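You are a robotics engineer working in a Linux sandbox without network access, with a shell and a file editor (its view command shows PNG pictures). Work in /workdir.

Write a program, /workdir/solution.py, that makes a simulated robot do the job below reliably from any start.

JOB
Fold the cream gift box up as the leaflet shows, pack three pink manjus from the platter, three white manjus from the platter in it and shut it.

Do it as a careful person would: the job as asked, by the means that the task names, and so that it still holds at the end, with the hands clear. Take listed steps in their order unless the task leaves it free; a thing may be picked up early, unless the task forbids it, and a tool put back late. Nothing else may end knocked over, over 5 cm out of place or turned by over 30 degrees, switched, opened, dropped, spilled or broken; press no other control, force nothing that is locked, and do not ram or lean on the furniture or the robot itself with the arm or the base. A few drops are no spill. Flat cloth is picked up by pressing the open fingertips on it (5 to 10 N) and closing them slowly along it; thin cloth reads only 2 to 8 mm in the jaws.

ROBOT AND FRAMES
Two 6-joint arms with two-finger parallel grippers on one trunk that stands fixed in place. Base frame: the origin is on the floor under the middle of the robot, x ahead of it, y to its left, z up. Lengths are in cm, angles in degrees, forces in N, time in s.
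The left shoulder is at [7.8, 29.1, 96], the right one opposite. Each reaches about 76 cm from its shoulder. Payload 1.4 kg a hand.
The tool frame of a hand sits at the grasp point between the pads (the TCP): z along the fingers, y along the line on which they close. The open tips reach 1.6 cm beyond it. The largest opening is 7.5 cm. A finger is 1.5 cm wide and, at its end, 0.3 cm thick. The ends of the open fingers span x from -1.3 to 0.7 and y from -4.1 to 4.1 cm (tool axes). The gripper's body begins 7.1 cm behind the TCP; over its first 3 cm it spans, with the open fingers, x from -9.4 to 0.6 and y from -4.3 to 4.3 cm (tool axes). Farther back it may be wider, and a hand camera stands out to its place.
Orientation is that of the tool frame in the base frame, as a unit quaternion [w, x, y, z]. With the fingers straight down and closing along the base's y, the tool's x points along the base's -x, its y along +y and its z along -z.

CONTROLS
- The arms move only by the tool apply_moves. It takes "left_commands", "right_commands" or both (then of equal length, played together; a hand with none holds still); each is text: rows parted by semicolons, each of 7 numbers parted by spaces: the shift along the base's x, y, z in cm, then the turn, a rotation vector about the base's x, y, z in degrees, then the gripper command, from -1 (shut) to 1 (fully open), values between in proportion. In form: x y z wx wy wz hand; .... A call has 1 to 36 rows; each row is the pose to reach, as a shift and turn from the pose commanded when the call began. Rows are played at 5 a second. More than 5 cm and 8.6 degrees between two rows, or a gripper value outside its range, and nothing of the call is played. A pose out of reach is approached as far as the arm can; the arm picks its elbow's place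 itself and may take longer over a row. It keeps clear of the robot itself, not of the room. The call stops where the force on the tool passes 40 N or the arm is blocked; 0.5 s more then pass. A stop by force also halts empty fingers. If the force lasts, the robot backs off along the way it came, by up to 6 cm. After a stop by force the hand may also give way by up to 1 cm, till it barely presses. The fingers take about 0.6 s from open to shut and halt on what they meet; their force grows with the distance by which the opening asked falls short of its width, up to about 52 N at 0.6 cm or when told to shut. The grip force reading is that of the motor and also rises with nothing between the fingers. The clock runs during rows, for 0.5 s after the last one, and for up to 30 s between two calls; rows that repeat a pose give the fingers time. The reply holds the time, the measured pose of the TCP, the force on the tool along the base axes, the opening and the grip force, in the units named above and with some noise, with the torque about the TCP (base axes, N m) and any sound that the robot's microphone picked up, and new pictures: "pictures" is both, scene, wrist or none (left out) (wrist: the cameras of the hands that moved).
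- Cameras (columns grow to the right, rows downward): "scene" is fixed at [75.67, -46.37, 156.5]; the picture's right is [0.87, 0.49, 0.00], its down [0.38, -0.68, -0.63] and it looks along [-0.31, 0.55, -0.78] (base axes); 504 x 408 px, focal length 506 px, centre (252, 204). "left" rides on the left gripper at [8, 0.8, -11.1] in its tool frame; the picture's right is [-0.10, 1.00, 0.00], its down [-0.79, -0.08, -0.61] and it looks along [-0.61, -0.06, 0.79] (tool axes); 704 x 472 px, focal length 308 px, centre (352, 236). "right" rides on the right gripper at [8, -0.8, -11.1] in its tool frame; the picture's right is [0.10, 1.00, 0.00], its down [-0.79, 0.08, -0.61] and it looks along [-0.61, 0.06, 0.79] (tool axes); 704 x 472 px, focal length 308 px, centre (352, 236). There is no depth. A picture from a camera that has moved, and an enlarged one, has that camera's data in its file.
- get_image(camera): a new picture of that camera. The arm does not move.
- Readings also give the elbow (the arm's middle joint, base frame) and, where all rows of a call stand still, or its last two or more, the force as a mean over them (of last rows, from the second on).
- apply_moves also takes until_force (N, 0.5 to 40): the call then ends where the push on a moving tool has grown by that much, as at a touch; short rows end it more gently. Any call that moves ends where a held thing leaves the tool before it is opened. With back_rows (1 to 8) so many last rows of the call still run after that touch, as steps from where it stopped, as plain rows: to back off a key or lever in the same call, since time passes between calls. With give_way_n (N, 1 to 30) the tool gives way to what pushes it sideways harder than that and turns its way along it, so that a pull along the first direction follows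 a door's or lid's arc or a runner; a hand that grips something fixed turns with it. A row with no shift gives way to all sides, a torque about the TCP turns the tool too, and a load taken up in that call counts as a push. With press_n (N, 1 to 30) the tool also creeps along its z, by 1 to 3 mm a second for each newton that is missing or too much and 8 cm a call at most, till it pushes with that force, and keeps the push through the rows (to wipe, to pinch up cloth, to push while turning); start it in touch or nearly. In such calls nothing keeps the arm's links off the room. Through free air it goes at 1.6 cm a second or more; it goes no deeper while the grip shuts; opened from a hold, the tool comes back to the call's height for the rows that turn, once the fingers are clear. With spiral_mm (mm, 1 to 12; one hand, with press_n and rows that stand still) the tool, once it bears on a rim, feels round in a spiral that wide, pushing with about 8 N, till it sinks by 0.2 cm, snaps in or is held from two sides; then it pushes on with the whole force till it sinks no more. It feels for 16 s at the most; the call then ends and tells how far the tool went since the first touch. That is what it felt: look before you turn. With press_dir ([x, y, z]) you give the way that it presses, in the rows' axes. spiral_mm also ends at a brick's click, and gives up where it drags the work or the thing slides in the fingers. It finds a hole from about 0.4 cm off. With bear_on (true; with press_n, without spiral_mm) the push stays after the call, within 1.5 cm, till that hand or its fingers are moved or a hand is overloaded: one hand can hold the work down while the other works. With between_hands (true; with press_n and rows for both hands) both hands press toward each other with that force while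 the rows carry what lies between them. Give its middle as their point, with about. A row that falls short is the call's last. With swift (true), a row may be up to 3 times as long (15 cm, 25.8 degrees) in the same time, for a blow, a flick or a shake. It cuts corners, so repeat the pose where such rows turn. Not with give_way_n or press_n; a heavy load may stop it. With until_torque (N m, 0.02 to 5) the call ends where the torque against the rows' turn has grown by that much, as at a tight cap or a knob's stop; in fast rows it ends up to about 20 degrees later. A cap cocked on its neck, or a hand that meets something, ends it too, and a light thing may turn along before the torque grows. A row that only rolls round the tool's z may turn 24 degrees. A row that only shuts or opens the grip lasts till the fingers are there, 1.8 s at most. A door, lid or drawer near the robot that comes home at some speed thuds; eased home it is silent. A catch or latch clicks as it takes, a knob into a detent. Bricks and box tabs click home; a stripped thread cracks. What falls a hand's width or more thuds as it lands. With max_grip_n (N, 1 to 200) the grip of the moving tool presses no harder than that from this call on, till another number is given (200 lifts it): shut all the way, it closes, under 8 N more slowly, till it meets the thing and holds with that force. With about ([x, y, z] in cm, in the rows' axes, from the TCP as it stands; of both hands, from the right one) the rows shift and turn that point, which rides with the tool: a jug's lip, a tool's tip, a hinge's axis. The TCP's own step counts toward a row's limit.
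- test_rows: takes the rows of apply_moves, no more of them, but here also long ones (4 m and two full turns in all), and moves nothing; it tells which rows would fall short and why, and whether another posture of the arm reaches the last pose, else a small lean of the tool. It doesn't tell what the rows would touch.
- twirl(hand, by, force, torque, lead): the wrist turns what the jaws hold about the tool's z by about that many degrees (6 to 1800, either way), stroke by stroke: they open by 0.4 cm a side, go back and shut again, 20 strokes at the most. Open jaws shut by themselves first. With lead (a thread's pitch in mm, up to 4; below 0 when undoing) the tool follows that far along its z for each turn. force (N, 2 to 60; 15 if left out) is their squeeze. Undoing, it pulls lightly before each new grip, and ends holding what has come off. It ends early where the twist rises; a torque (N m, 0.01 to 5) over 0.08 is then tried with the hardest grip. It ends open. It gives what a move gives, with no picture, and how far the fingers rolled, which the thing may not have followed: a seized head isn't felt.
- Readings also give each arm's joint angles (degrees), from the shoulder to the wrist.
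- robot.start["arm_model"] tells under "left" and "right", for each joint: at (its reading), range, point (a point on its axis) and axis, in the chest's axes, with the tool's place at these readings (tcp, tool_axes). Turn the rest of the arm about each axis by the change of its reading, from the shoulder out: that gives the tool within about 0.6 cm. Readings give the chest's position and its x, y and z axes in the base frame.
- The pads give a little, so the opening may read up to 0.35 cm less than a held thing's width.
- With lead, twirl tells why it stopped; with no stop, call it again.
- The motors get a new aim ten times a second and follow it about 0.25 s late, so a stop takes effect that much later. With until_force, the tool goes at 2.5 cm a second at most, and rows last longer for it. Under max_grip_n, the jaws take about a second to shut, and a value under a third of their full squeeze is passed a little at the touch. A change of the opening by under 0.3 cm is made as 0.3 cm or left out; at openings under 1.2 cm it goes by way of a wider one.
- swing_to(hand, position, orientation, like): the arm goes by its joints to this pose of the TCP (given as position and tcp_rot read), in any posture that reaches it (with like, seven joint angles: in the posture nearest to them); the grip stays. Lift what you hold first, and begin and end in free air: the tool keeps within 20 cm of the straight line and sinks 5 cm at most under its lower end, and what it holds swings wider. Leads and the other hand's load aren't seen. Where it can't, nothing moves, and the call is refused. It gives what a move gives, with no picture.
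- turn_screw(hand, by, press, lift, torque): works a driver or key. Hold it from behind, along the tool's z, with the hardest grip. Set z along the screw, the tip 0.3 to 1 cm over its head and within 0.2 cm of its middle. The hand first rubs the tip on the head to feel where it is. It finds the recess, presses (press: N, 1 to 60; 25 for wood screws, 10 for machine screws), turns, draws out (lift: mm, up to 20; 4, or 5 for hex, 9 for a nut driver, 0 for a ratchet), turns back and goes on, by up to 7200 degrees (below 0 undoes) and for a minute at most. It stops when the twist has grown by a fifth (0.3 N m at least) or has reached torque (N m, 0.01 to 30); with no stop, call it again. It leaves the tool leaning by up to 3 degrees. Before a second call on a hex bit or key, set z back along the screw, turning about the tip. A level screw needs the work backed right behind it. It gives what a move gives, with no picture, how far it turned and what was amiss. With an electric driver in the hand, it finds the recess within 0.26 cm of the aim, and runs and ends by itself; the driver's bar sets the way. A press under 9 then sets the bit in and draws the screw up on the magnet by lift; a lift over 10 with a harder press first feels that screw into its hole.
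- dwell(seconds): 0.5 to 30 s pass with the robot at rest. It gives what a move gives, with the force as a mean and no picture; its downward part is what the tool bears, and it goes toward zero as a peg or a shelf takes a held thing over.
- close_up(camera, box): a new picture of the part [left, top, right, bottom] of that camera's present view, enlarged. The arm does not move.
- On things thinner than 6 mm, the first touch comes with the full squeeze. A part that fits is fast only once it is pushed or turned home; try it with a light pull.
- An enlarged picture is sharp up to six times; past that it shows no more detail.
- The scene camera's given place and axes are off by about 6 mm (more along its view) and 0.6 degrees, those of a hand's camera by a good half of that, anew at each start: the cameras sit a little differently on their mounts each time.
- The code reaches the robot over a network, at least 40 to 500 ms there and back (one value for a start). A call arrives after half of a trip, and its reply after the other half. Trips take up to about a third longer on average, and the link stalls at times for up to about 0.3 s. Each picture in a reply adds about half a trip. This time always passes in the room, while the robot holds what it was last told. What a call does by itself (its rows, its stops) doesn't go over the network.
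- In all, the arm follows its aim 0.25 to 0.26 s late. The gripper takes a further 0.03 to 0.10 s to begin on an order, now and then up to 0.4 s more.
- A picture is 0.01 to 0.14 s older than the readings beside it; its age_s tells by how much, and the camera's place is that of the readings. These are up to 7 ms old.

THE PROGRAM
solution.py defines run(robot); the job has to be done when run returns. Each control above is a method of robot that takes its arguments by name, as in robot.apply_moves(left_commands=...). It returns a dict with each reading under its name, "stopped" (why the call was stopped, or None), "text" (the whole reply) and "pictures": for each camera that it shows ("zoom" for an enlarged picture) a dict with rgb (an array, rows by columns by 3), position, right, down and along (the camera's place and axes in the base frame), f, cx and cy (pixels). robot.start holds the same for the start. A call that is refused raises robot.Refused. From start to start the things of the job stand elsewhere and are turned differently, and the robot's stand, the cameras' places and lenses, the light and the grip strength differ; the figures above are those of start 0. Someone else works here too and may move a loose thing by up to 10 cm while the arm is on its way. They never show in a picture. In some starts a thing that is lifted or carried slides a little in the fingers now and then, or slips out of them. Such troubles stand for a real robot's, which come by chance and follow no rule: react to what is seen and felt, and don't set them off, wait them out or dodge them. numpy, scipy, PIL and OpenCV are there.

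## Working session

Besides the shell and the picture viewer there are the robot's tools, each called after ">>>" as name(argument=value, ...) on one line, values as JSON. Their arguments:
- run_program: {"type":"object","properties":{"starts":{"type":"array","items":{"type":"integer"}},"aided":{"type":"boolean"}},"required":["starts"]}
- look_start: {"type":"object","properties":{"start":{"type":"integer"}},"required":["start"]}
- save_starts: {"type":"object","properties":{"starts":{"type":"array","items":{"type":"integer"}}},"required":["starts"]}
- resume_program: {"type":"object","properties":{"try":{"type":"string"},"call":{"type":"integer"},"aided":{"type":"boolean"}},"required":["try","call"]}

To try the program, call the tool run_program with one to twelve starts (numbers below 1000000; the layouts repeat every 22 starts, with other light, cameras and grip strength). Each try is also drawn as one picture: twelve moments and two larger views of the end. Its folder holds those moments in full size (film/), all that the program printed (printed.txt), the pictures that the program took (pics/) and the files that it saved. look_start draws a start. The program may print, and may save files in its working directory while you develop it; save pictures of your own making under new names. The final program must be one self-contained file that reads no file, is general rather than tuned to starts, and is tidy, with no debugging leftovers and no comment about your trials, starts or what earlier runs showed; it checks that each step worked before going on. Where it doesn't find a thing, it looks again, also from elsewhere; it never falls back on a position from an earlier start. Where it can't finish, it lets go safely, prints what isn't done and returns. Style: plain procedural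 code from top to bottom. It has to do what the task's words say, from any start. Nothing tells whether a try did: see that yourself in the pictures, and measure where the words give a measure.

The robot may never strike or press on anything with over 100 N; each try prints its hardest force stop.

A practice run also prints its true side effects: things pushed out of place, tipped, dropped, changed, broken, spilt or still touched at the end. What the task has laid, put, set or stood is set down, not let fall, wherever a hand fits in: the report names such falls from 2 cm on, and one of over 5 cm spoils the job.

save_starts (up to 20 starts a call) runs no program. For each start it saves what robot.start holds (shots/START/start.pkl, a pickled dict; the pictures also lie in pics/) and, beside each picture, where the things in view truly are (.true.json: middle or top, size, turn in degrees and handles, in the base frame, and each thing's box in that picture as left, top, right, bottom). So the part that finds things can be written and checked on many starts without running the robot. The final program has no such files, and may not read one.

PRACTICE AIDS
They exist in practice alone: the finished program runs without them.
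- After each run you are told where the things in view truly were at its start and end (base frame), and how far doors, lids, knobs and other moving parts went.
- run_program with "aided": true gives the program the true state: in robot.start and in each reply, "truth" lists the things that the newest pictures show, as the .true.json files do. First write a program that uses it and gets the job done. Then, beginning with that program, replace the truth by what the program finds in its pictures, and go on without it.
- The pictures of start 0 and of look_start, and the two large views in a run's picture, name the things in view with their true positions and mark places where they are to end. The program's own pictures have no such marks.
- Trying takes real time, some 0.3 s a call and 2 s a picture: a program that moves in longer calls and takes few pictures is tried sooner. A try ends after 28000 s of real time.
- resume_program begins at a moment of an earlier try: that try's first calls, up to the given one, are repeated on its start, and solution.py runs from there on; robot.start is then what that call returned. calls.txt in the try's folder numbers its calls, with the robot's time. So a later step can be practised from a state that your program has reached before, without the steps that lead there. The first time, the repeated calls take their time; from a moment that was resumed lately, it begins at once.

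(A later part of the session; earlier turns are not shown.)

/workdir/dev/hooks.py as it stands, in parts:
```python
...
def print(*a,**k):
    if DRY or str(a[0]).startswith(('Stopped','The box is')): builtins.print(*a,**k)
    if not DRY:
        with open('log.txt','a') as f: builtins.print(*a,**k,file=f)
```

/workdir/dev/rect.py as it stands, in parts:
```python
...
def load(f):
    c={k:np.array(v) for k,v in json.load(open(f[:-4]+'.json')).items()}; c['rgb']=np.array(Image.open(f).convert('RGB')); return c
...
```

```bash
cd /workdir; cat src/6_pack.py; cat dev/hooks.py dev/aided.py dev/dry.py dev/edge.py dev/vis0.py
```

```text
# ---------------------------------------------------------------- packing
GRIP_POINT = np.array([-0.25, 0.0, -0.9])
SLOTS = {'pink': [(0, -3.0), (-6.0, -3.0), (6.0, -3.0)], 'white': [(0, 3.2), (-6.0, 3.2), (6.0, 3.2)]}
CARRY_HEIGHT = TABLE + 7.8


def packed(manju):
    x, y, z = (manju['at'] - S['box'][0]) @ S['box'][1]
    return abs(x) < 9 and abs(y) < 6.5 and z < 2.6


def grips(h, centre, gap, touch):
    """Ways to stand over a manju with level jaws, each a path from the carrying height down to it."""
    options = []
    for bearing, pitch in product(range(-90, 91, 15), (-15, 0, 10, 20, 27, 34, 40, 45, 49, 52)):
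        ahead = turn(bearing * UP) @ radial(h, centre)
        R = turn(-pitch * cross(UP, ahead)) @ frame(-UP, -ahead)
        p = centre + 0.2 * UP - R @ GRIP_POINT
        path = [way(p + rise * UP, R, gap) for rise in (CARRY_HEIGHT - centre[2], 3, 1.5, 0)]
        options.append((abs(bearing) / 150 + abs(pitch) / 80, h, path, touch))
    return ranked(options, enough=0.8)


def pitch_of(way_in):
    return np.degrees(np.arcsin(-way_in['path'][0]['R'][2, 0]))


def free_places(colour):
    """Places on the floor of the box for a manju, with the cost of each."""
    inside = [m['at'] for m in S['manjus'] if packed(m)]
    places = []
    for row in SLOTS:
        for i, (x, y) in enumerate(SLOTS[row]):
            shifts = sorted(product(np.arange(-1, 1.1, 0.5), repeat=2), key=lambda d: np.hypot(*d))
            spots = [W(x + dx, y + dy, 1.7) for dx, dy in shifts if abs(x + dx) < 6.6 and -3.6 < y + dy < 3.8]
            spots = [p for p in spots if all(np.linalg.norm(p - q) > 5.2 for q in inside)]
            if spots:
                places.append((3 * (row != colour) + 0.5 * (i > 0), spots[0]))
    return sorted(places, key=lambda o: o[0])[:3]


def transfer(manju):
    """Take a manju gently, carry it low over the wall and set it down in the box."""
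    S['manjus'] = [m for m in S['manjus'] if m is not manju]
    try:
        plans = []
        for h in HANDS:
            picks = grips(h, manju['at'], 7.0, ('table', 'platter'))
            for cost, place in free_places(manju['colour']) if picks else ():
                for a, b in product(picks, grips(h, place, 5.7, ('table',))):
                    tilt = abs(pitch_of(a) - pitch_of(b))
                    plans.append((cost + a['cost'] + b['cost'] - 3 * (a['room'] + b['room']) + tilt / 12 + 9 * (tilt > 25),
                                  tilt, a, b, place))
    finally:
        S['manjus'].append(manju)
    if not plans:
        raise Trouble('the manju is out of reach')
    _, tilt, a, b, place = min(plans, key=lambda o: o[0])
    debug('pack', a, b)  #D
    h, down, over = a['hand'], a['path'], b['path']
    travel(h, down[0]['p'], down[0]['R'], 7.0)
    confirm_manju(manju)
    confirm_box()
    move(speed=1.5, hold=1, **{h: down[1:3]})
    settle(h)
    move(speed=0.7, hold=1, **{h: way(aim(h)[0] + down[3]['p'] - down[2]['p'])}); show('down', [h])  #S
    move(hold=8, options=dict(max_grip_n=3.5), **{h: way(gap=0.0)}); show('grip', [h])  #S
    if not 3.4 < S['reply'][h + '_finger_gap'] < 5.2:
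        move(speed=1.5, **{h: [way(gap=7.0), way(), way(), down[0]]})
        raise Trouble('the manju is not in the jaws')
    low = down[3]['p'][2] - pose(h)[0][2]
    lower = [dict(w, p=w['p'] + (1.6 * np.sin(np.radians(tilt)) - low) * UP, gap=0.0) for w in over]
    move(speed=1.5, spin=5, **{h: [dict(down[0], gap=0.0), lower[0]]})
    move(speed=1.0, hold=1, **{h: lower[1:3]})
    settle(h)
    move(speed=0.5, hold=1, **{h: way(aim(h)[0] - 1.4 * UP)}); show('set', [h])  #S
    held = S['reply'][h + '_finger_gap'] > 3.4
    move(speed=1.0, **{h: [way(gap=5.7), way(), way(), way(aim(h)[0] + 1.5 * UP), over[1], over[0]]})
    if not held:
        raise Trouble('the manju has slipped out')
    manju['at'] = place
    park(h)


def pack(colour):
    def left():
        return sorted((m for m in S['manjus'] if m['colour'] == colour and not packed(m)),
                      key=lambda m: m['at'] @ S['table'][:, 1])

    def step():
        transfer(left()[S['attempt'] // 2 % len(left())])

    for count in (2, 1, 0):
        persist('pack a %s manju' % colour, lambda: len(left()) <= count, step, ('manjus',), tries=6)


# ---------------------------------------------------------------- shutting

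def tucking(x, R):
    """Waypoints of a fingertip that bends the flap in and goes down with it behind the front wall."""
    flap, path = angle('lf'), []
    for lid, bend in ((64, flap - 30), (64, flap), (64, (flap + 112) / 2), (64, 112), (70, 112), (75, 108)):
        p, P = on_panel('lf', x, 30.0, bw=90, l=lid, lf=bend)
        p = p - 0.25 * P[:, 2]
        path.append(way(p, R, 0.0, 0.07 * max(0, bend - flap) * unit(W(x, 7.65, 5.3) - p)))
    return path + [way(W(x, -10.5, 7.5), R, 0.0, np.zeros(3))]


def tuckers(h):
    """Ways for a hand to pin the front wall while the lid comes over, and then to tuck the flap."""
    options = []
    for x, pitch, slant, flip in product((0, 1.5, 3), (0.85, 1.1), (-0.3, 0, 0.3), (-1, 1)):
        R = leaning((slant, pitch, -1), (flip, 0, 0))
        seat = finger(R, UP, W(x, -6.7, 5.3), 1.8, -9 * UP)
        path = [way(seat['p'] + V(0, y, z), R, 1.8, np.zeros(3)) for y, z in ((-2.5, 2.5), (-0.1, 0.8))] + [seat]
        path.append(dict(path[1], p=path[1]['p'] + V(0, -1, 0.4)))
        path += [way(W(x, y, z), R, 0.0, np.zeros(3)) for y, z in ((-10.3, 6.3), (-10.8, 10))]
        options.append((abs(x) / 5 + abs(slant) * 2 + 1.1 - pitch, h, path + tucking(x, R), ('fw', 'wt', 'iw', 'rfe', 'lfe')))
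    return options


def astride(x, pitch, flip, lid, force):
    """A waypoint with one open finger behind the back wall and the other on the lid."""
    slope = np.radians(90 - lid)
    R = leaning((pitch, -np.tan(slope + np.arcsin(1.5 * np.cos(slope) / 7.6)), -1), (flip, 0, 0))
    return finger(R, V(0, 1, 0), W(x, 7.85, 4.0), 7.4, force * V(0, -np.sin(slope), -np.cos(slope)), bw=90, l=lid)


def lid_swings():
    """Ways for the left hand to swing the lid over and to end astride its crease."""
    back, lid = angle('bw'), min(angle('l'), 47)
    states = [dict(bw=a, l=b) for a, b in np.linspace((back, lid), (90, lid + 8), 2 + int(max(0, 90 - back)) // 10)]
    states += [dict(bw=90, l=a) for a in np.linspace(lid + 8, 56, 2 + int(48 - lid) // 10)[1:]]
    depths = [0.5, 2.5, 3, 9.8] if lid < 20 else [7, 7, 7, 9.8]
    options = []
    for x, pitch, lean, flip in product((0, 1.5, 3), (0, 0.2, 0.4, 0.6, 0.8), (0.15, 0.3, 0.5), (-1, 1)):
        path = []
        for state in states:
            total = state['bw'] + state['l']
            edge, P = on_panel('l', x, 27.25, **state)
            fingers = pitch * np.interp(total, [60, 150], [1, 0.6]), -np.interp(total, [30, 80, 146], [lean, 0.55, 0.7]), -1
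            R = leaning(fingers, (flip, 0, 0))
            p = touching(R, edge, P[:, 2], P[:, 1], np.interp(total, [20, 70, 115, 146], depths))
            path.append(finger(R, V(0, -1, 0), p, np.interp(total, [100, 146], [0, 7.4]), 1.3 * P[:, 2], **state))
        shutting = [astride(x, 0.6 * pitch, flip, l, force) for l, force in ((64, 1.5), (70, 2), (77, 5), (90, 10))]
        behind = dict(shutting[0], p=shutting[0]['p'] + V(0, 1.6, -0.6), push=-1.5 * UP)
        before = dict(path[0], p=path[0]['p'] + V(0, 2.5, 0), push=np.zeros(3))
        path = [dict(before, p=before['p'] + 3 * UP), before] + path + [behind] + shutting
        options.append((abs(x) / 10 + pitch + 2 * (0.5 - lean), 'left', path, ('l', 'lf', 'bw')))
    return options


def shut_lid():
    def offset(a, b):
        return abs((a['path'][-1]['p'] - b['path'][-1]['p']) @ V(1, 0, 0))

    def backing(w, tuck):
        return dict(w, push=w['push'] - 0.6 * tuck['push'] * [1, 1, 0])

    a, b = choose_pair(lid_swings(), tuckers, 'shut the lid', offset)
    h, path, k, pin = a['hand'], a['path'], b['hand'], b['path']
    travel(k, pin[0]['p'], pin[0]['R'], pin[0]['gap'], confirm_box)
    move(speed=0.7, hold=1, **{k: pin[1:3]}); show('seat', [k])  #S
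    travel(h, path[0]['p'], path[0]['R'], path[0]['gap'])
    move(speed=1.0, **{h: path[1:3]})
    for w in path[3:-3]:
        move(speed=0.7, hold=1, **{h: w})
        if miss(h) @ unit(w['push']) > 1.3:
            raise Trouble('the lid sticks')
    show('lid', [h])  #D
    move(speed=0.7, **{k: pin[3:6]})
    S['box'] = W(0, -miss(h) @ V(0, 1, 0), 0), S['box'][1]
    tuck = tucking((pin[2]['p'] - W(0, 0, 0)) @ V(1, 0, 0), pin[2]['R'])
    move(speed=0.5, **{k: tuck[:2]})
    move(speed=0.4, hold=1, **{k: tuck[2:4], h: [backing(path[-4], w) for w in tuck[2:4]]}); show('tuck')  #S
    move(speed=0.3, hold=1, **{k: tuck[4:6], h: [backing(w, t) for w, t in zip(path[-3:], tuck[4:6])]}); show('in')  #S
    move(speed=0.4, hold=1, **{k: way(push=np.zeros(3)), h: path[-2]})
    move(speed=0.7, **{k: tuck[6]})
    S['angle'].update(bw=90, l=80, lf=95)
    park(k)
    look('l', 'lf')
    inside = (on_panel('lf', 0, 31.35)[0] - W(0, -7.2, 0)) @ V(0, 1, 0) > 0
    if inside:
        move(speed=0.5, hold=1, **{h: path[-1]})
        move(hold=2, **{h: way(push=-14 * UP)}); show('press', [h])  #S
        call('dwell', seconds=8)
        S['angle'].update(l=90, lf=88)
        move(speed=0.5, **{h: [way(push=np.zeros(3)), way(aim(h)[0] + V(0, 0.5, 4))]})
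    else:
        move(speed=0.7, **{h: [dict(w, push=np.zeros(3)) for w in path[-3:-10:-1]] + [way(path[-9]['p'] + V(0, 9, 2))]})
        S['angle'].update(bw=50, l=40, lf=70)
    park(h)
    call('dwell', seconds=5)


def is_shut():
    return angle('bw') > 82 and angle('l') > 83 and angle('lf') > 78 and min(angle('rlw'), angle('llw')) > 80


# ---------------------------------------------------------------- the job

def run(robot):
    steps = [('find the things and calibrate the arms', survey),
             ('fold the tray', fold_tray),
             ('fold the back wall, the wings and the flap', fold_lid),
             ('pack the pink manjus', lambda: pack('pink')),
             ('pack the white manjus', lambda: pack('white')),
             ('shut the box', lambda: persist('shut the lid', is_shut, shut_lid, ('bw', 'l', 'lf'), tries=4))]
    begin(robot)
    steps = resumed(robot, steps)  #D
    for i, (_, step) in enumerate(steps):
        try:
            step()
        except Trouble as trouble:
            withdraw()
            print('Stopped: %s. Not done: %s.' % (trouble, '; '.join(what for what, _ in steps[i:])))
            return
    print('The box is folded, packed and shut.')

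# ======== dev helpers
import pickle, os, glob, time
from collections import Counter
np.set_printoptions(precision=2, suppress=True, linewidth=200)
D={'n':0,'T':{},'M':[],'shown':{}}
DRY=globals().get('DRY',False)
_call=call
def note(r):
    t=r.get('truth')
    if t:
        for x in t:
            if 'manju' in x['name']: continue
            k=x['name'].replace('cream gift box','').strip() or 'box'
            if 'now' in x: k=''.join(w[0] for w in k.split())
            D['T'][k]=dict(x,n=D['n'])
        D['M']=[x for x in t if 'manju' in x['name']]
def call(name,**k):
    r=_call(name,**k); D['n']+=1; note(r)
    if name not in ('close_up','get_image'):
        for l in r['text'].split('\n'):
            if l and not l.startswith(('clock','left_','right_','chest','left joints allow','right joints allow','stops so far')): print('   #',D['n'],l[:200])
    return r
def dump(tag,extra=None):
    if not DRY: pickle.dump(({a:b for a,b in S.items() if a not in('robot','reply')},D,{a:b for a,b in S['reply'].items() if a not in('pictures','truth')},extra),open('%s_%d.pkl'%(tag,D['n']),'wb'))
def resumed(robot,steps):
    if not RESUME: note(robot.start); return steps
    run,n,first=RESUME
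    a,b,r,_=pickle.load(open(glob.glob('/workdir/runs/%s/'%run)[0]+'state_%d.pkl'%n,'rb')); S.update(a); D.update(b)
    if DRY: S['reply']=r
    return first if isinstance(first,list) else steps[first:]
def tbox():
    b=D['T']['box']; return np.array([b['centre'][0],b['centre'][1],72.0]),turn([0,0,b['yaw']])
def angles():
    return ' '.join(f"{k}={v['now']:.0f}" for k,v in D['T'].items() if 'now' in v and v['n']==D['n'] and abs(v['now']-D['shown'].get(k,0))>0.9 and not D['shown'].update({k:v['now']}))
def show(tag='',hands=HANDS):
    if DRY: return
    r=S['reply']; o,B=S['box']; s=f"[{D['n']}] {tag}"
    for h in hands:
        p,R=pose(h); a,Ra=aim(h)
        s+=f" {h[0].upper()} {(B.T@(p-o)).round(1)} e{(B.T@(p-a)).round(1)} F{(B.T@r[h+'_contact_force']).round(0)} g{r[h+'_finger_gap']:.1f}"
    b=D['T'].get('box')
    print(re.sub(' +',' ',s).replace('[ ','['),angles(),(f"box{(B.T@(np.array(b['centre'])-o)).round(1)[:2]}{b['yaw']-rotvec(B)[2]:.0f}" if b and b['n']==D['n'] else ''))
def debug(what,*os):
    o,B=S['box']
    print(re.sub(' +',' ',' > '+what+' '+' '.join(f"{a['hand'][0]} c{a['cost']:.1f} {a['why'][1]}{a['why'][0]:.1f} p{(B.T@(a['path'][0]['p']-o)).round(0)} z{(B.T@a['path'][0]['R'][:,2]).round(1)[:2]}" for a in os)).replace('[ ','['))
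_ranked=ranked
def ranked(options, enough=1.5, keep=200):
    out=_ranked(options, enough, keep)
    if not out and DRY and globals().get('WHYALL'):
        c=Counter(); best={}
        for cost,h,path,touch in options[:600]:
            WHY[0]=(0,'reach'); r,_=rate(h,path,touch); k=h[0]+':'+WHY[0][1]; c[k]+=1; best[k]=max(best.get(k,-99),r)
        print('   why',len(out),'of',len(options),*[f'{k} n{n} {best[k]:.1f};' for k,n in c.most_common(6)])
    return out
import builtins
def print(*a,**k):
    if DRY or str(a[0]).startswith(('Stopped','The box is')): builtins.print(*a,**k)
    if not DRY:
        with open('log.txt','a') as f: builtins.print(*a,**k,file=f)

# ======== truth in place of vision
def shot(w=None):
    c=S['scene']; pts=reach_of(S['box'])@S['table'].T
    u=project(c,*given(c),pts); lo,hi=u.min(0)-12,u.max(0)+12; m=(lo+hi)/2; half=max((hi-lo)/2/[504,408])*np.array([504,408])
    m=np.clip(m,half,[504,408]-half)
    return call('close_up',camera='scene',box=[int(v) for v in (*(m-half),*(m+half))])['pictures']['zoom']
def true_manjus():
    for x in D['M']:
        c=x['name'].split()[0]; p=np.array(x['centre'])
        if D.get('init',0)<6: S['manjus'].append(dict(colour=c,at=p)); D['init']=D.get('init',0)+1
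    seen=list(D['M'])
    for m in sorted(S['manjus'],key=lambda m:min([np.linalg.norm(m['at']-x['centre']) for x in D['M'] if m['colour'] in x['name']]+[99])):
        c=[x for x in seen if m['colour'] in x['name']]
        if c:
            x=min(c,key=lambda x:np.linalg.norm(m['at']-x['centre'])); seen.remove(x); m['at']=np.array(x['centre'])
def look(*hinges):
    if DRY: return
    prior=dict(box=S['box'],angle=dict(S['angle']),manjus=[dict(m) for m in S['manjus']])
    pic=shot(); n=D['n']; full=None
    if 'manjus' in hinges or any(D['T'].get(k,{}).get('n',-1)<n for k in hinges+('box',)): full=call('get_image',camera='scene')['pictures']['scene']
    S['box']=tbox(); true_manjus()
    for k,v in D['T'].items():
        if 'now' in v and v['n']>=n: S['angle'][k]=v['now']
    o=S['box'][0]@S['table']
    print(f" = [{D['n']}] u{o[0]:.1f} v{o[1]:.1f} {D['T']['box']['yaw']:.0f}",*[f"{k}{v:.0f}{'' if D['T'].get(k,{}).get('n',-1)>=n else '?'}" for k,v in S['angle'].items() if abs(v)>0.5 and (k in hinges or abs(v-prior['angle'].get(k,0))>2)],
          *([((m['at']-S['box'][0])@S['box'][1]).round(1) for m in S['manjus'] if packed(m)][-1:] if 'manjus' in hinges else []))
    dump('state',dict(pic=pic,full=full,prior=prior,hinges=hinges,n=n))
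def confirm_box():
    if DRY: return
    if np.linalg.norm(tbox()[0]-S['box'][0])>0.7:
        print('   MOVED box',tbox()[0]-S['box'][0]); raise Trouble('the box has been moved')
def confirm_manju(m):
    if DRY: return
    pic=call('get_image',camera='scene')['pictures']['scene']; dump('hover',dict(pic=pic,m=m))
    old=m['at'].copy(); true_manjus()
    if np.linalg.norm(m['at']-old)>0.6: raise Trouble('the manju has been moved')
def survey():
    S['scene']=S['robot'].start['pictures']['scene']; S['box']=o,B=tbox(); true_manjus()
    T=S['table']=turn([0,0,-45]); c=np.mean([m['at'] for m in S['manjus']],0)
    S['things']['platter']=(np.array([c[0],c[1],72.4]),T,np.array([7,11,0.4]))
    corners=reach_of(S['box']); S['back']=corners[:,1].max(); S['front']=corners[:,1].min()-8
    S['things']['behind']=(T@[0,S['back']+1.5+20,TABLE],T,np.array([99,20,28.0]))
    if DRY:
        S['aim']={h:exact(h,*parked(h)) for h in HANDS}; return
    views=dev_calibrate(); dump('cal',views); look()
def dev_calibrate():
    o,B=S['box']; top=o+[0,0,0.3]; out={}
    move(left=way([31,aim('left')[0][1]+4,93],tool('left',np.array([31,20,0]),15)),right=way(*parked('right')))
    for h in HANDS:
        V=[];M=[]
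        for pitch,side,roll,dx,dy in ((10,0,0,0,0),(30,20,45,-4,0),(45,0,0,3,3),(30,-20,-45,0,-3),(20,10,-10,5,0)):
            o,B=tbox(); top=o+[0,0,0.3]
            tg=o+B@[dx,dy-(4 if h=='right' else 0),0]; R=tool(h,tg,pitch,side,roll); p=tg+[0,0,10]
            d=R@unit([-0.35,0,0.93]); cam=R@[8,0,-12.7]; p=tg+d*(10+cam[2])/d[2]-cam
            while solve(h,p+3*radial(h,p)-R@TIP,R,S['arm'][h]['at'].copy(),rounds=80)[1]>0.1: p=p-radial(h,p)
            move(hold=1,**{h:way(p,R)}); pic=call('get_image',camera=h)['pictures'][h]
            if np.linalg.norm(tbox()[0]-o)>0.5: print('   MOVED box',tbox()[0]-o,D['n'])
            o,B=tbox(); top=o+[0,0,0.3]
            Rc,tc=given(pic); T,O=chain(h,np.array(S['reply'][h+'_joint angles'])[JOINTS])[:2]; M.append(np.r_[rotvec(O.T@Rc),O.T@(tc-T)])
            Rc,tc,e,ok=fit(pic,B.T@Rc,B.T@(tc-top),ranges=(40,30,20,20,12,8,5,3,3))
            out.setdefault(h,[]).append((joints(h),np.array(S['reply'][h+'_joint angles']),pic,(o,B)))
            if (np.abs(e)<1).mean()>0.7: V.append((joints(h),pic,B@Rc,top+B@tc))
        m=np.mean(M,0); S['mount'][h]=(turn(m[:3]),m[3:]); f,tp=calibrate(h,V)
        print(h,len(V),f[31:].reshape(-1,6).std(0).round(1))
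        move(**{h:way(*parked(h))})
    return out
"""dry run: python3 dry.py start [why]  (solution.py with a perfect kinematic robot)"""
import sys,os,pickle,json,numpy as np,time
os.makedirs('/tmp/dry',exist_ok=True); os.chdir('/tmp/dry')
G={'DRY':True,'WHYALL':len(sys.argv)>2}; exec(compile(open('/workdir/solution.py').read(),'solution.py','exec'),G); S=G['S']
k=int(sys.argv[1]) if len(sys.argv)>1 else 0
st=pickle.load(open(f'/workdir/shots/{k}/start.pkl','rb'))
st['truth']=json.load(open(f'/workdir/shots/{k}/pics/000_scene.true.json'))['things']
class Fake:
    start=st; Refused=RuntimeError
    def __getattr__(s,n): return lambda **k: dict({a:b for a,b in st.items() if a!='truth'},text='',stopped=None)
_play=G['play']
def play(rows,hold=0,**o):
    _play(rows,hold,**o); r=S['reply']=dict(S['reply'])
    for h in G['HANDS']:
        r[h+'_joint angles']=list(np.insert(S['aim'][h],2,0)); r[h+'_finger_gap']=S['grip'][h] or (4.4 if S['angle'].get('bw',0)>10 else 0.9)
G['play']=play; G['joints']=lambda h:S['aim'][h]
_d=G['call']
def call(n,**k):
    r=S['reply']; out=_d(n,**k); S['reply']=r; return out
G['call']=call
t=time.time(); G['run'](Fake()); print('dry done',k,G['D']['n'],'calls',round(time.time()-t),'s')
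import numpy as np,cv2
from scipy.spatial.transform import Rotation as Rot
from scipy.ndimage import map_coordinates
from model import *
def outline(step=0.5):
    polys=[np.array(v[3],float) for v in PANELS.values()]; P=[];N=[]
    def inside(p): return any(cv2.pointPolygonTest(q.astype(np.float32),(float(p[0]),float(p[1])),False)>=0 for q in polys)
    for k,q in enumerate(polys+[np.array(s) for s in SLOTS]):
        slot=k>=len(polys)
        area=np.sum(q[:,0]*np.roll(q[:,1],-1)-q[:,1]*np.roll(q[:,0],-1))
        for a,b in zip(q,np.roll(q,-1,0)):
            L=np.linalg.norm(b-a); t=(b-a)/L; n=np.array([t[1],-t[0]])*np.sign(area)*(-1 if slot else 1)
            m=int(L/step)
            for f in (np.arange(m)+0.5)/max(m,1):
                p=a+(b-a)*f
                if slot or not inside(p+0.1*n): P.append([*p,0]);N.append([*n,0])
    return np.array(P),np.array(N)
OP,ON=outline()
def camR(c): return np.c_[c['right'],c['down'],c['along']]
def project(c,Rc,tc,P):
    d=(P-tc)@Rc; z=np.maximum(d[:,2],1); return np.c_[c['cx']+c['f']*d[:,0]/z,c['cy']+c['f']*d[:,1]/z],d[:,2]
def fit(c,Rc,tc,P=OP,N=ON,ranges=(30,20,12,8,5,3,3),prior=None):
    """Rc,tc: camera pose in the box frame"""
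    B=cv2.GaussianBlur(c['rgb'][...,2].astype(np.float32),(0,0),0.8); H,W=B.shape
    dark=cv2.dilate(cv2.morphologyEx((c['rgb'].max(2)<95).astype(np.uint8),cv2.MORPH_OPEN,np.ones((9,9))),np.ones((7,7)))
    for r in ranges:
        u,z=project(c,Rc,tc,P); t=project(c,Rc,tc,P+0.1*np.cross([0,0,1],N))[0]-u
        n=np.c_[t[:,1],-t[:,0]]; n/=np.linalg.norm(n,axis=1)[:,None]+1e-9; n*=np.sign(((project(c,Rc,tc,P+0.1*N)[0]-u)*n).sum(1))[:,None]
        ok=(z>5)&(u[:,0]>2)&(u[:,0]<W-2)&(u[:,1]>2)&(u[:,1]<H-2)
        s=np.arange(-r-2,r+2.01,0.5); X=u[:,None]+s[None,:,None]*n[:,None]-0.5
        I=map_coordinates(B,[X[...,1],X[...,0]],order=1,mode='nearest'); D=map_coordinates(dark,[X[...,1],X[...,0]],order=0,mode='nearest')
        G=(I[:,:-4]-I[:,4:])*(D[:,2:-2]==0); s2=s[2:-2]
        k=np.argmax(np.minimum(G,25)*np.exp(-0.5*(s2/r)**2)+0.1*G,1).clip(1,len(s2)-2); i=np.arange(len(k))
        for _ in range(3): k=(k+(G[i,k+1]>G[i,k]).astype(int)-(G[i,k-1]>G[i,k])).clip(1,len(s2)-2)
        g=G[i,k]; den=G[i,k-1]+G[i,k+1]-2*g; off=s2[k]+0.5*np.clip(0.5*(G[i,k-1]-G[i,k+1])/np.where(den<0,den,-1),-1,1)
        ok&=g>6; tgt=u+off[:,None]*n
        for it in range(4):
            def res(x): return ((project(c,Rot.from_rotvec(x[:3]).as_matrix()@Rc,tc+x[3:],P[ok])[0]-tgt[ok])*n[ok]).sum(1)
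            e=res(np.zeros(6)); Jm=np.stack([(res(np.eye(6)[j]*1e-4)-e)/1e-4 for j in range(6)],1)
            w=1/(1+(e/max(0.6,r/4))**2)
            x=-np.linalg.solve(Jm.T@(w[:,None]*Jm)+np.diag([1,1,1,.01,.01,.01])*r*r*30,Jm.T@(w*e))
            Rc=Rot.from_rotvec(x[:3]).as_matrix()@Rc; tc=tc+x[3:]
    return Rc,tc,e,ok

# ---------------------------------------------------------------- seeing (first version)
def project(pic, R, t, P):
    d = (P - t) @ R
    z = np.maximum(d[..., 2:], 1)
    return pic['f'] * d[..., :2] / z + [pic['cx'], pic['cy']]

def given(pic):
    return Rotation.from_matrix(np.c_[pic['right'], pic['down'], pic['along']]).as_matrix(), np.array(pic['position'], float)

def fingertip_pixel(red, guess):
    x0, y0 = int(guess[0]) - 25, int(guess[1]) - 25
    g = cv2.GaussianBlur(red.astype(np.float32), (0, 0), 0.7)[y0:y0 + 60, x0:x0 + 50]
    lo, hi = np.percentile(g[45:], 15), np.median(g[:8])
    dark = np.clip((hi - g) / (hi - lo), 0, 1)
    _, labels = cv2.connectedComponents(cv2.morphologyEx((dark > 0.5).astype(np.uint8), cv2.MORPH_OPEN, np.ones((3, 3))))
    ys, xs = np.nonzero(labels == np.bincount(labels[-1][labels[-1] > 0]).argmax())
    top = ys.min()
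    column = xs[ys <= top + 2].mean()
    profile = map_coordinates(dark, [np.arange(top - 3, top + 3), np.full(6, column)], order=1)
    return np.array([x0 + column + 0.5, y0 + top + 3 - np.clip(profile / profile[-1], 0, 1).sum()])

FINGERTIPS = np.array([[0.58, -3.96, 1.58], [0.58, 3.96, 1.58]])

def calibrate(h, views):
    """views: (joint angles, picture, camera axes, camera place)"""
    pic = views[0][1]
    R, t = S['mount'][h]
    red = np.max([v[1]['rgb'][..., 0] for v in views], 0)
    seen = np.array([fingertip_pixel(red, u) for u in project(pic, R, t, FINGERTIPS)])
    def residuals(x):
        c = CAL_MEAN + x * CAL_SPREAD
        out = [x, (project(pic, turn(c[21:24]) @ R, t + c[24:27], FINGERTIPS) - seen).ravel() / 0.5]
        for q, _, Rc, tc in views:
            Rm, tm = camera_pose(h, q, c)
            lever = 22 * Rc[:, 2]
            out += [rotvec(Rm @ Rc.T) / 0.15, (tm + Rm @ Rc.T @ lever - tc - lever) / 0.05]
        return np.concatenate(out)
    fit = least_squares(residuals, (S['cal'][h] - CAL_MEAN) / CAL_SPREAD, loss='soft_l1', f_scale=2.5, max_nfev=15)
    S['cal'][h] = CAL_MEAN + fit.x * CAL_SPREAD
    return fit.fun, seen - project(pic, R, t, FINGERTIPS)
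```

```bash
cd /workdir; ls runs | tail -8; ls runs/069_start2 | head -60; cat runs/069_start2/log.txt | cut -c1-220 | head -150; nproc; free -g
```

```text
066_start0
067_start0
068_start0
068_start1
068_start2
069_start0
069_start1
069_start2
cal_23.pkl
calls.txt
film
film.png
log.txt
pics
printed.txt
solution.py
state_112.pkl
state_124.pkl
state_137.pkl
state_147.pkl
state_160.pkl
state_172.pkl
state_211.pkl
state_24.pkl
state_248.pkl
state_257.pkl
state_285.pkl
state_310.pkl
state_38.pkl
state_46.pkl
state_53.pkl
state_68.pkl
state_76.pkl
state_87.pkl
state_99.pkl
left 5 [0.3 0.2 0.4 0.3 0.2 0.5]
right 5 [0.1 0.2 0.4 0.3 0.3 0.6]
 = [24] u22.0 v39.2 -40
 > fold the left side l c0.0 ls7.0 p[-13. -0. 3.] z[0.1 0. ] r c0.7 lfe4.8 p[6. 0. 0.] z[0.1 0.6]
[30] up L [-10.8 0.2 2.8] e[0.3 0.2 -0.3] F[-10. 1. 0.] g6.6 ls=30 box[0. 0.]-0
[32] over L [-5.8 0.2 2.3] e[-0.3 0.2 -0.2] F[-6. -0. 8.] g3.7 lfe=-4 ls=137 lbe=-4 box[0.1 0.1]-0
 = [38] u22.1 v39.4 -40 ls81
 > move the box l c0.0 lbe1.5 p[-11. 3. 7.] z[0. 0.]
[42] moved L [-14.5 0.7 3.4] e[0.2 -0.2 0.1] F[2. -0. -2.] g0.2 lfe=-1 ls=89 lbe=-1 box[-4.6 -2.7]-5
 = [46] u17.7 v36.3 -45 ls81
 > fold the right side r c0.5 rs7.0 p[13. -6. 3.] z[-0.1 -0. ] l c0.8 robot0.8 p[-3. -5. 0.] z[0.7 0.1]
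   travel score left -1.6
   # 48 left hand out of reach, approached as far as the arm can: row 3 (row 3: the arm would meet the robot's body; short by 1.4 cm and 0.0 degrees)
Trying to fold the right side: the move ended early: out of reach
   # 50 left hand out of reach, approached as far as the arm can: row 5 (row 5: the arm would meet the robot's body; short by 0.6 cm and 0.0 degrees)
While withdrawing: the move ended early: out of reach
 = [53] u17.7 v36.3 -45
 > fold the right side r c0.9 rs7.0 p[13. -6. 3.] z[-0.1 -0. ] l c1.1 robot0.8 p[-3. -5. 0.] z[0.7 0.1]
   travel score left -1.6
[59] up R [10.9 -6.1 2.6] e[-0.2 -0.1 -0.6] F[10. -1. 0.] g6.6 ls=81 rs=27 box[0. 0.]0
[61] over R [5.4 -5.9 2.6] e[-0.1 0.1 0.1] F[4. -1. 7.] g3.7 rfe=-6 rs=138 box[0. 0.]0
   travel score left -1.6
 = [68] u17.9 v36.3 -45 rs88?
 > move the box l c0.0 lbe1.5 p[-11. 3. 7.] z[0. 0.]
[72] moved L [-8. 4.7 3.8] e[1. -0. 0.4] F[-1. -1. 0.] g0.2 ls=90 box[2.1 1.8]0
 = [76] u19.9 v38.0 -45 ls81 rs88?
 > fold the left front ear l c6.0 robot-0.3 p[-14. -11. 5.] z[0.1 -0.4] r c0.6 rs1.3 p[6. 0. 0.] z[-0.3 0.3]
   # 82 left hand out of reach, approached as far as the arm can: row 3 (row 3: the arm would meet the other arm; short by 0.6 cm and 0.0 degrees)
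Trying to fold the left front ear: the move ended early: out of reach
   travel score left -0.4
 = [87] u20.9 v38.9 -49 lfe2 ls81
 > fold the left front ear l c5.5 robot-0.1 p[-14. -11. 6.] z[0.4 -0.3] r c0.4 rs2.7 p[6. 4. 0.] z[-0. 0.4]
[93] over L [-6.8 -4.8 3.6] e[0.9 -0.6 0.2] F[-1. -2. 2.] g0.0 lfe=147 ls=83 rs=82 box[0. 0.]0
 = [99] u20.9 v38.9 -49 lfe87 ls82
 > fold the right front ear r c4.6 rs4.7 p[14. -11. 6.] z[-0.4 0.3] l c0.0 rs2.6 p[0. 5. 0.] z[0. 0.]
[105] over R [8.8 -3.7 2.9] e[0.3 0. -0.1] F[-1. -4. 1.] g0.0 ls=82 rfe=158 rs=71 box[0. 0.]0
 = [112] u20.9 v38.9 -49 rfe94 rs88?
 > fold the left back ear l c2.3 behind1.9 p[-15. 11. 5.] z[0.3 -0.3] r c0.6 rfe2.0 p[-0. -5. 0.] z[-0.1 0.6]
[118] over L [-8.1 2.7 3.3] e[0.7 -0.9 0.3] F[2. 2. -1.] g0.0 lfe=87 ls=72 rfe=94 lbe=152 box[0. 0.]0
 = [124] u20.9 v39.0 -49 ls72 lbe90
 > fold the right back ear l c6.0 rs5.1 p[14. 11. 6.] z[0.3 0.2] r c0.9 robot1.8 p[-5. -10. 0.] z[-0.1 0.4]
[130] over L [10.2 2.9 3.4] e[1.5 -0.7 0.3] F[-1. -0. 0.] g0.0 rbe=170 box[0. 0.]0
 = [137] u20.9 v39.0 -49 rs88? rbe94?
 > fold the left side l c0.0 lbe6.0 p[-11. -0. 7.] z[0.1 -0. ] r c0.2 rs2.6 p[6. 0. 0.] z[-0. 0.3]
[142] over L [-8. -0.6 3.9] e[0.2 -0.6 0. ] F[-5. -0. -1.] g3.7 ls=92 lbe=90 rbe=102 box[0. 0.]0
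 = [147] u20.9 v39.0 -49 ls82
 > lift the front r c1.0 rs1.7 p[8. -15. 3.] z[-0.1 -0. ] l c0.8 lbe2.3 p[-4. -5. 0.] z[0.2 -0.5]
[153] up R [5.8 -14.8 5. ] e[-0.8 -0.6 -0.3] F[5. -7. -2.] g6.6 wt=4 iw=2 fw=32 ls=82 box[ 0.2 -0.1]-2
 = [160] u21.1 v38.9 -51 fw12?
 > raise the front r c0.6 rfe2.6 p[3. -16. 6.] z[-0. 0.2] l c1.0 iw1.1 p[-3. -1. 0.] z[0.6 0.1]
[165] over R [2.3 -4.4 9.1] e[-0.2 0. 0.2] F[0. -4. 2.] g6.5 lfe=89 wt=7 iw=6 fw=85 box[0. 0.]0
 = [172] u21.2 v38.9 -51 fw48?
 > roll the front r c0.2 base1.9 p[3. -16. 9.] z[-0. 0.2] l c0.4 lbe1.6 p[-3. 2. 0.] z[0.1 -0.2]
Trying to lock the front wall: the right hand is held up
 = [211] u21.2 v38.9 -51 lfe92 wt35 iw1 ls66 fw48?
 > roll the front r c0.4 base1.9 p[-0. -13. 11.] z[-0. 0.1] l c0.5 lbe1.1 p[-3. 2. 0.] z[0.1 -0.2]
Trying to lock the front wall: the right hand is held up
   # 245 right hand out of reach, approached as far as the arm can: row 2 (row 2: the arm would meet the other arm; short by 0.9 cm and 1.0 degrees)
While withdrawing: the move ended early: out of reach
While withdrawing: apply_moves was refused: row 1 steps farther than a row can; nothing moved
   # 246 left hand out of reach, approached as far as the arm can: row 1 (row 1: the arm would meet the other arm; short by 0.5 cm and 0.0 degrees)
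While withdrawing: the move ended early: out of reach
   travel score left -1.8
 = [248] u21.2 v38.9 -51 lfe130 wt78 iw6 ls85 rfe130 rs85 rbe102 fw93
 > roll the front r c0.4 base1.9 p[2. -6. 9.] z[-0. 0.2] l c0.5 lbe1.7 p[-3. 2. 0.] z[0.1 -0.2]
   travel score left -1.7
Trying to lock the front wall: apply_moves was refused: row 1 steps farther than a row can; nothing moved
   # 252 right hand out of reach, approached as far as the arm can: row 2 (row 2: the arm would meet the other arm; short by 0.6 cm and 1.0 degrees)
While withdrawing: the move ended early: out of reach
 = [257] u21.3 v38.8 -51 lfe92 wt45 iw2 ls82 rfe94 lbe73 fw93?
 > roll the front r c0.9 base1.9 p[3. -8. 11.] z[-0. 0.2] l c0.5 lbe1.7 p[-6. 4. 0.] z[0. 0.]
   # 279 stopped in row 2 (right hand): the held thing left the tool; the commanded pose is now the measured one
Trying to lock the front wall: the move ended early: stopped in row 2 (right hand): the held thing left the tool; the commanded pose is now the measured one
 = [285] u21.4 v40.3 -51 wt44 iw-1 fw93?
 > roll the front r c0.6 base1.9 p[2. -8. 12.] z[-0. 0.2] l c0.4 lbe1.6 p[-6. 4. 0.] z[0. 0.]
   # 304 stopped in row 2 (right hand): the held thing left the tool; the commanded pose is now the measured one
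Trying to lock the front wall: the move ended early: stopped in row 2 (right hand): the held thing left the tool; the commanded pose is now the measured one
 = [310] u21.4 v40.7 -50 wt44? fw93?
Stopped: could not lock the front wall. Not done: fold the tray; fold the back wall, the wings and the flap; pack the pink manjus; pack the white manjus; shut the box.
2
               total        used        free      shared  buff/cache   available
Mem:               3           0           3           0           0           3
Swap:              0           0           0
```

```bash
cd /workdir; cat > /tmp/m.py <<'E'
import pickle,sys,numpy as np,cv2
run=sys.argv[1]; ims=[]
for n in sys.argv[2:]:
    S,D,r,x=pickle.load(open(f'/workdir/runs/{run}/state_{n}.pkl','rb')); p=x['pic']; ims.append(p['rgb']); print(n,p['rgb'].shape,p['f'],p['cx'],p['cy'],p['position'])
rows=[np.hstack(ims[i:i+2]) for i in range(0,len(ims),2)]
cv2.imwrite('/workdir/view/a.png',np.vstack(rows)[...,::-1])
E
python3 /tmp/m.py 069_start2 24 68 147 211
```

```text
24 (408, 504, 3) 1070.0 339.8 172.5 [ 51.72 -71.73 139.42]
68 (408, 504, 3) 1038.5 381.7 176.2 [ 51.72 -71.73 139.42]
147 (408, 504, 3) 1031.0 338.5 175.5 [ 51.72 -71.73 139.42]
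211 (408, 504, 3) 1058.0 328.4 198.3 [ 51.72 -71.73 139.42]
```

View /workdir/view/a.png

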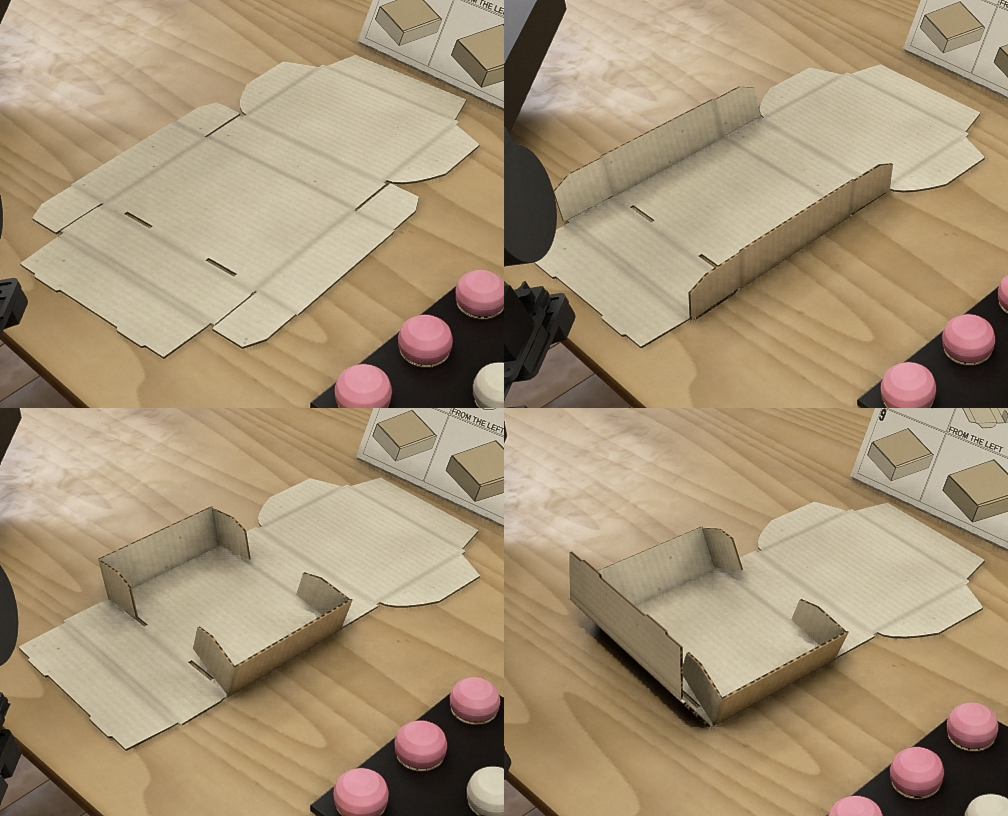

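```bash
cd /workdir; python3 - <<'E'
import cv2,numpy as np
ims=[cv2.imread(f'shots/{k}/pics/000_scene.png') for k in range(12)]
cv2.imwrite('view/a.png',np.vstack([np.hstack(ims[i:i+4]) for i in range(0,12,4)]))
ims=[cv2.imread(f'shots/{k}/pics/000_scene.png') for k in range(12,22)]; ims+= [ims[0]*0]*2
cv2.imwrite('view/b.png',np.vstack([np.hstack(ims[i:i+4]) for i in range(0,12,4)]))
E
ls shots; python3 -c "
import json;print(json.dumps(json.load(open('/workdir/shots/3/pics/000_scene.true.json')))[:2500])"
```

```text
0
1
10
11
12
13
14
15
16
17
18
19
2
20
21
3
4
5
6
7
8
9
{"time_s": 0.0, "things": [{"name": "cream gift box", "centre": [44.0, 18.0, 72.1], "size": [20.3, 15.3, 0.3], "yaw": -45.0, "tilt": 0, "foot_top_z": [72.0, 72.3], "box": [196, 167, 298, 247]}, {"name": "pink manju", "centre": [66.7, 4.5, 74.2], "size": [4.6, 4.6, 2.8], "yaw": -45.0, "tilt": 0, "foot_top_z": [72.8, 75.6], "box": [313, 270, 339, 295]}, {"name": "cream gift box inside", "top": [44.2, 18.2, 72.3], "size": [17.6, 11.6], "yaw": -45.0}, {"name": "pink manju", "centre": [55.7, -6.6, 74.2], "size": [4.6, 4.6, 2.8], "yaw": -45.0, "tilt": 0, "foot_top_z": [72.8, 75.6], "box": [229, 293, 256, 320]}, {"name": "pink manju", "centre": [61.2, -1.0, 74.2], "size": [4.6, 4.6, 2.8], "yaw": -45.0, "tilt": 0, "foot_top_z": [72.8, 75.6], "box": [272, 281, 298, 307]}, {"name": "white manju", "centre": [61.3, -12.2, 74.2], "size": [4.6, 4.6, 2.8], "yaw": -45.0, "tilt": 0, "foot_top_z": [72.8, 75.6], "box": [244, 330, 272, 360]}, {"name": "white manju", "centre": [72.3, -1.2, 74.2], "size": [4.6, 4.6, 2.8], "yaw": -45.0, "tilt": 0, "foot_top_z": [72.8, 75.6], "box": [332, 304, 360, 332]}, {"name": "white manju", "centre": [66.8, -6.7, 74.2], "size": [4.6, 4.6, 2.8], "yaw": -45.0, "tilt": 0, "foot_top_z": [72.8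, 75.6], "box": [289, 317, 317, 345]}, {"name": "cream gift box left front ear", "centre": [27.8, 19.8, 72.1], "handles": [[26.9, 17.5, 72.1]], "moves": "turns", "axis": [-0.7, 0.71, 0.0], "pivot": [29.8, 21.9, 72.1], "now": -0.0, "shut_open": [90.0, 0.0], "box": [167, 167, 197, 187]}, {"name": "cream gift box wall top", "centre": [34.7, 8.8, 72.1], "moves": "turns", "axis": [-0.7, 0.71, 0.0], "pivot": [35.0, 9.0, 72.1], "now": -0.0, "shut_open": [90.0, 0.0], "box": [171, 187, 197, 254]}, {"name": "cream gift box front wall", "centre": [36.8, 10.8, 72.1], "moves": "turns", "axis": [-0.7, 0.71, 0.0], "pivot": [38.6, 12.6, 72.1], "now": -0.0, "shut_open": [90.0, 0.0], "box": [173, 181, 224, 254]}, {"name": "cream gift box inner wall", "centre": [32.7, 6.8, 72.1], "handles": [[31.5, 5.6, 72.1]], "moves": "turns", "axis": [-0.7, 0.71, 0.0], "pivot": [34.5, 8.6, 72.1], "now": -0.0, "shut_open": [90.0, 0.0], "box": [148, 188, 194, 259]}, {"name": "cream gift box left side", "centre": [35.1, 27.1, 72.1], "moves": "turns", "axis": [0.71, 0.7, 0.0], "pivot": [36.9, 25.2, 72.1], "now": 0.0, "shut_open": [90.0, 0.0], "box": [192, 154, 261, 181]}, {"name": "cream gift box right front ear", "centre": [45.7, 1.8, 72.1], "handles": [[43.8, 0.5, 72.1]], "moves": "turns", "a
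```

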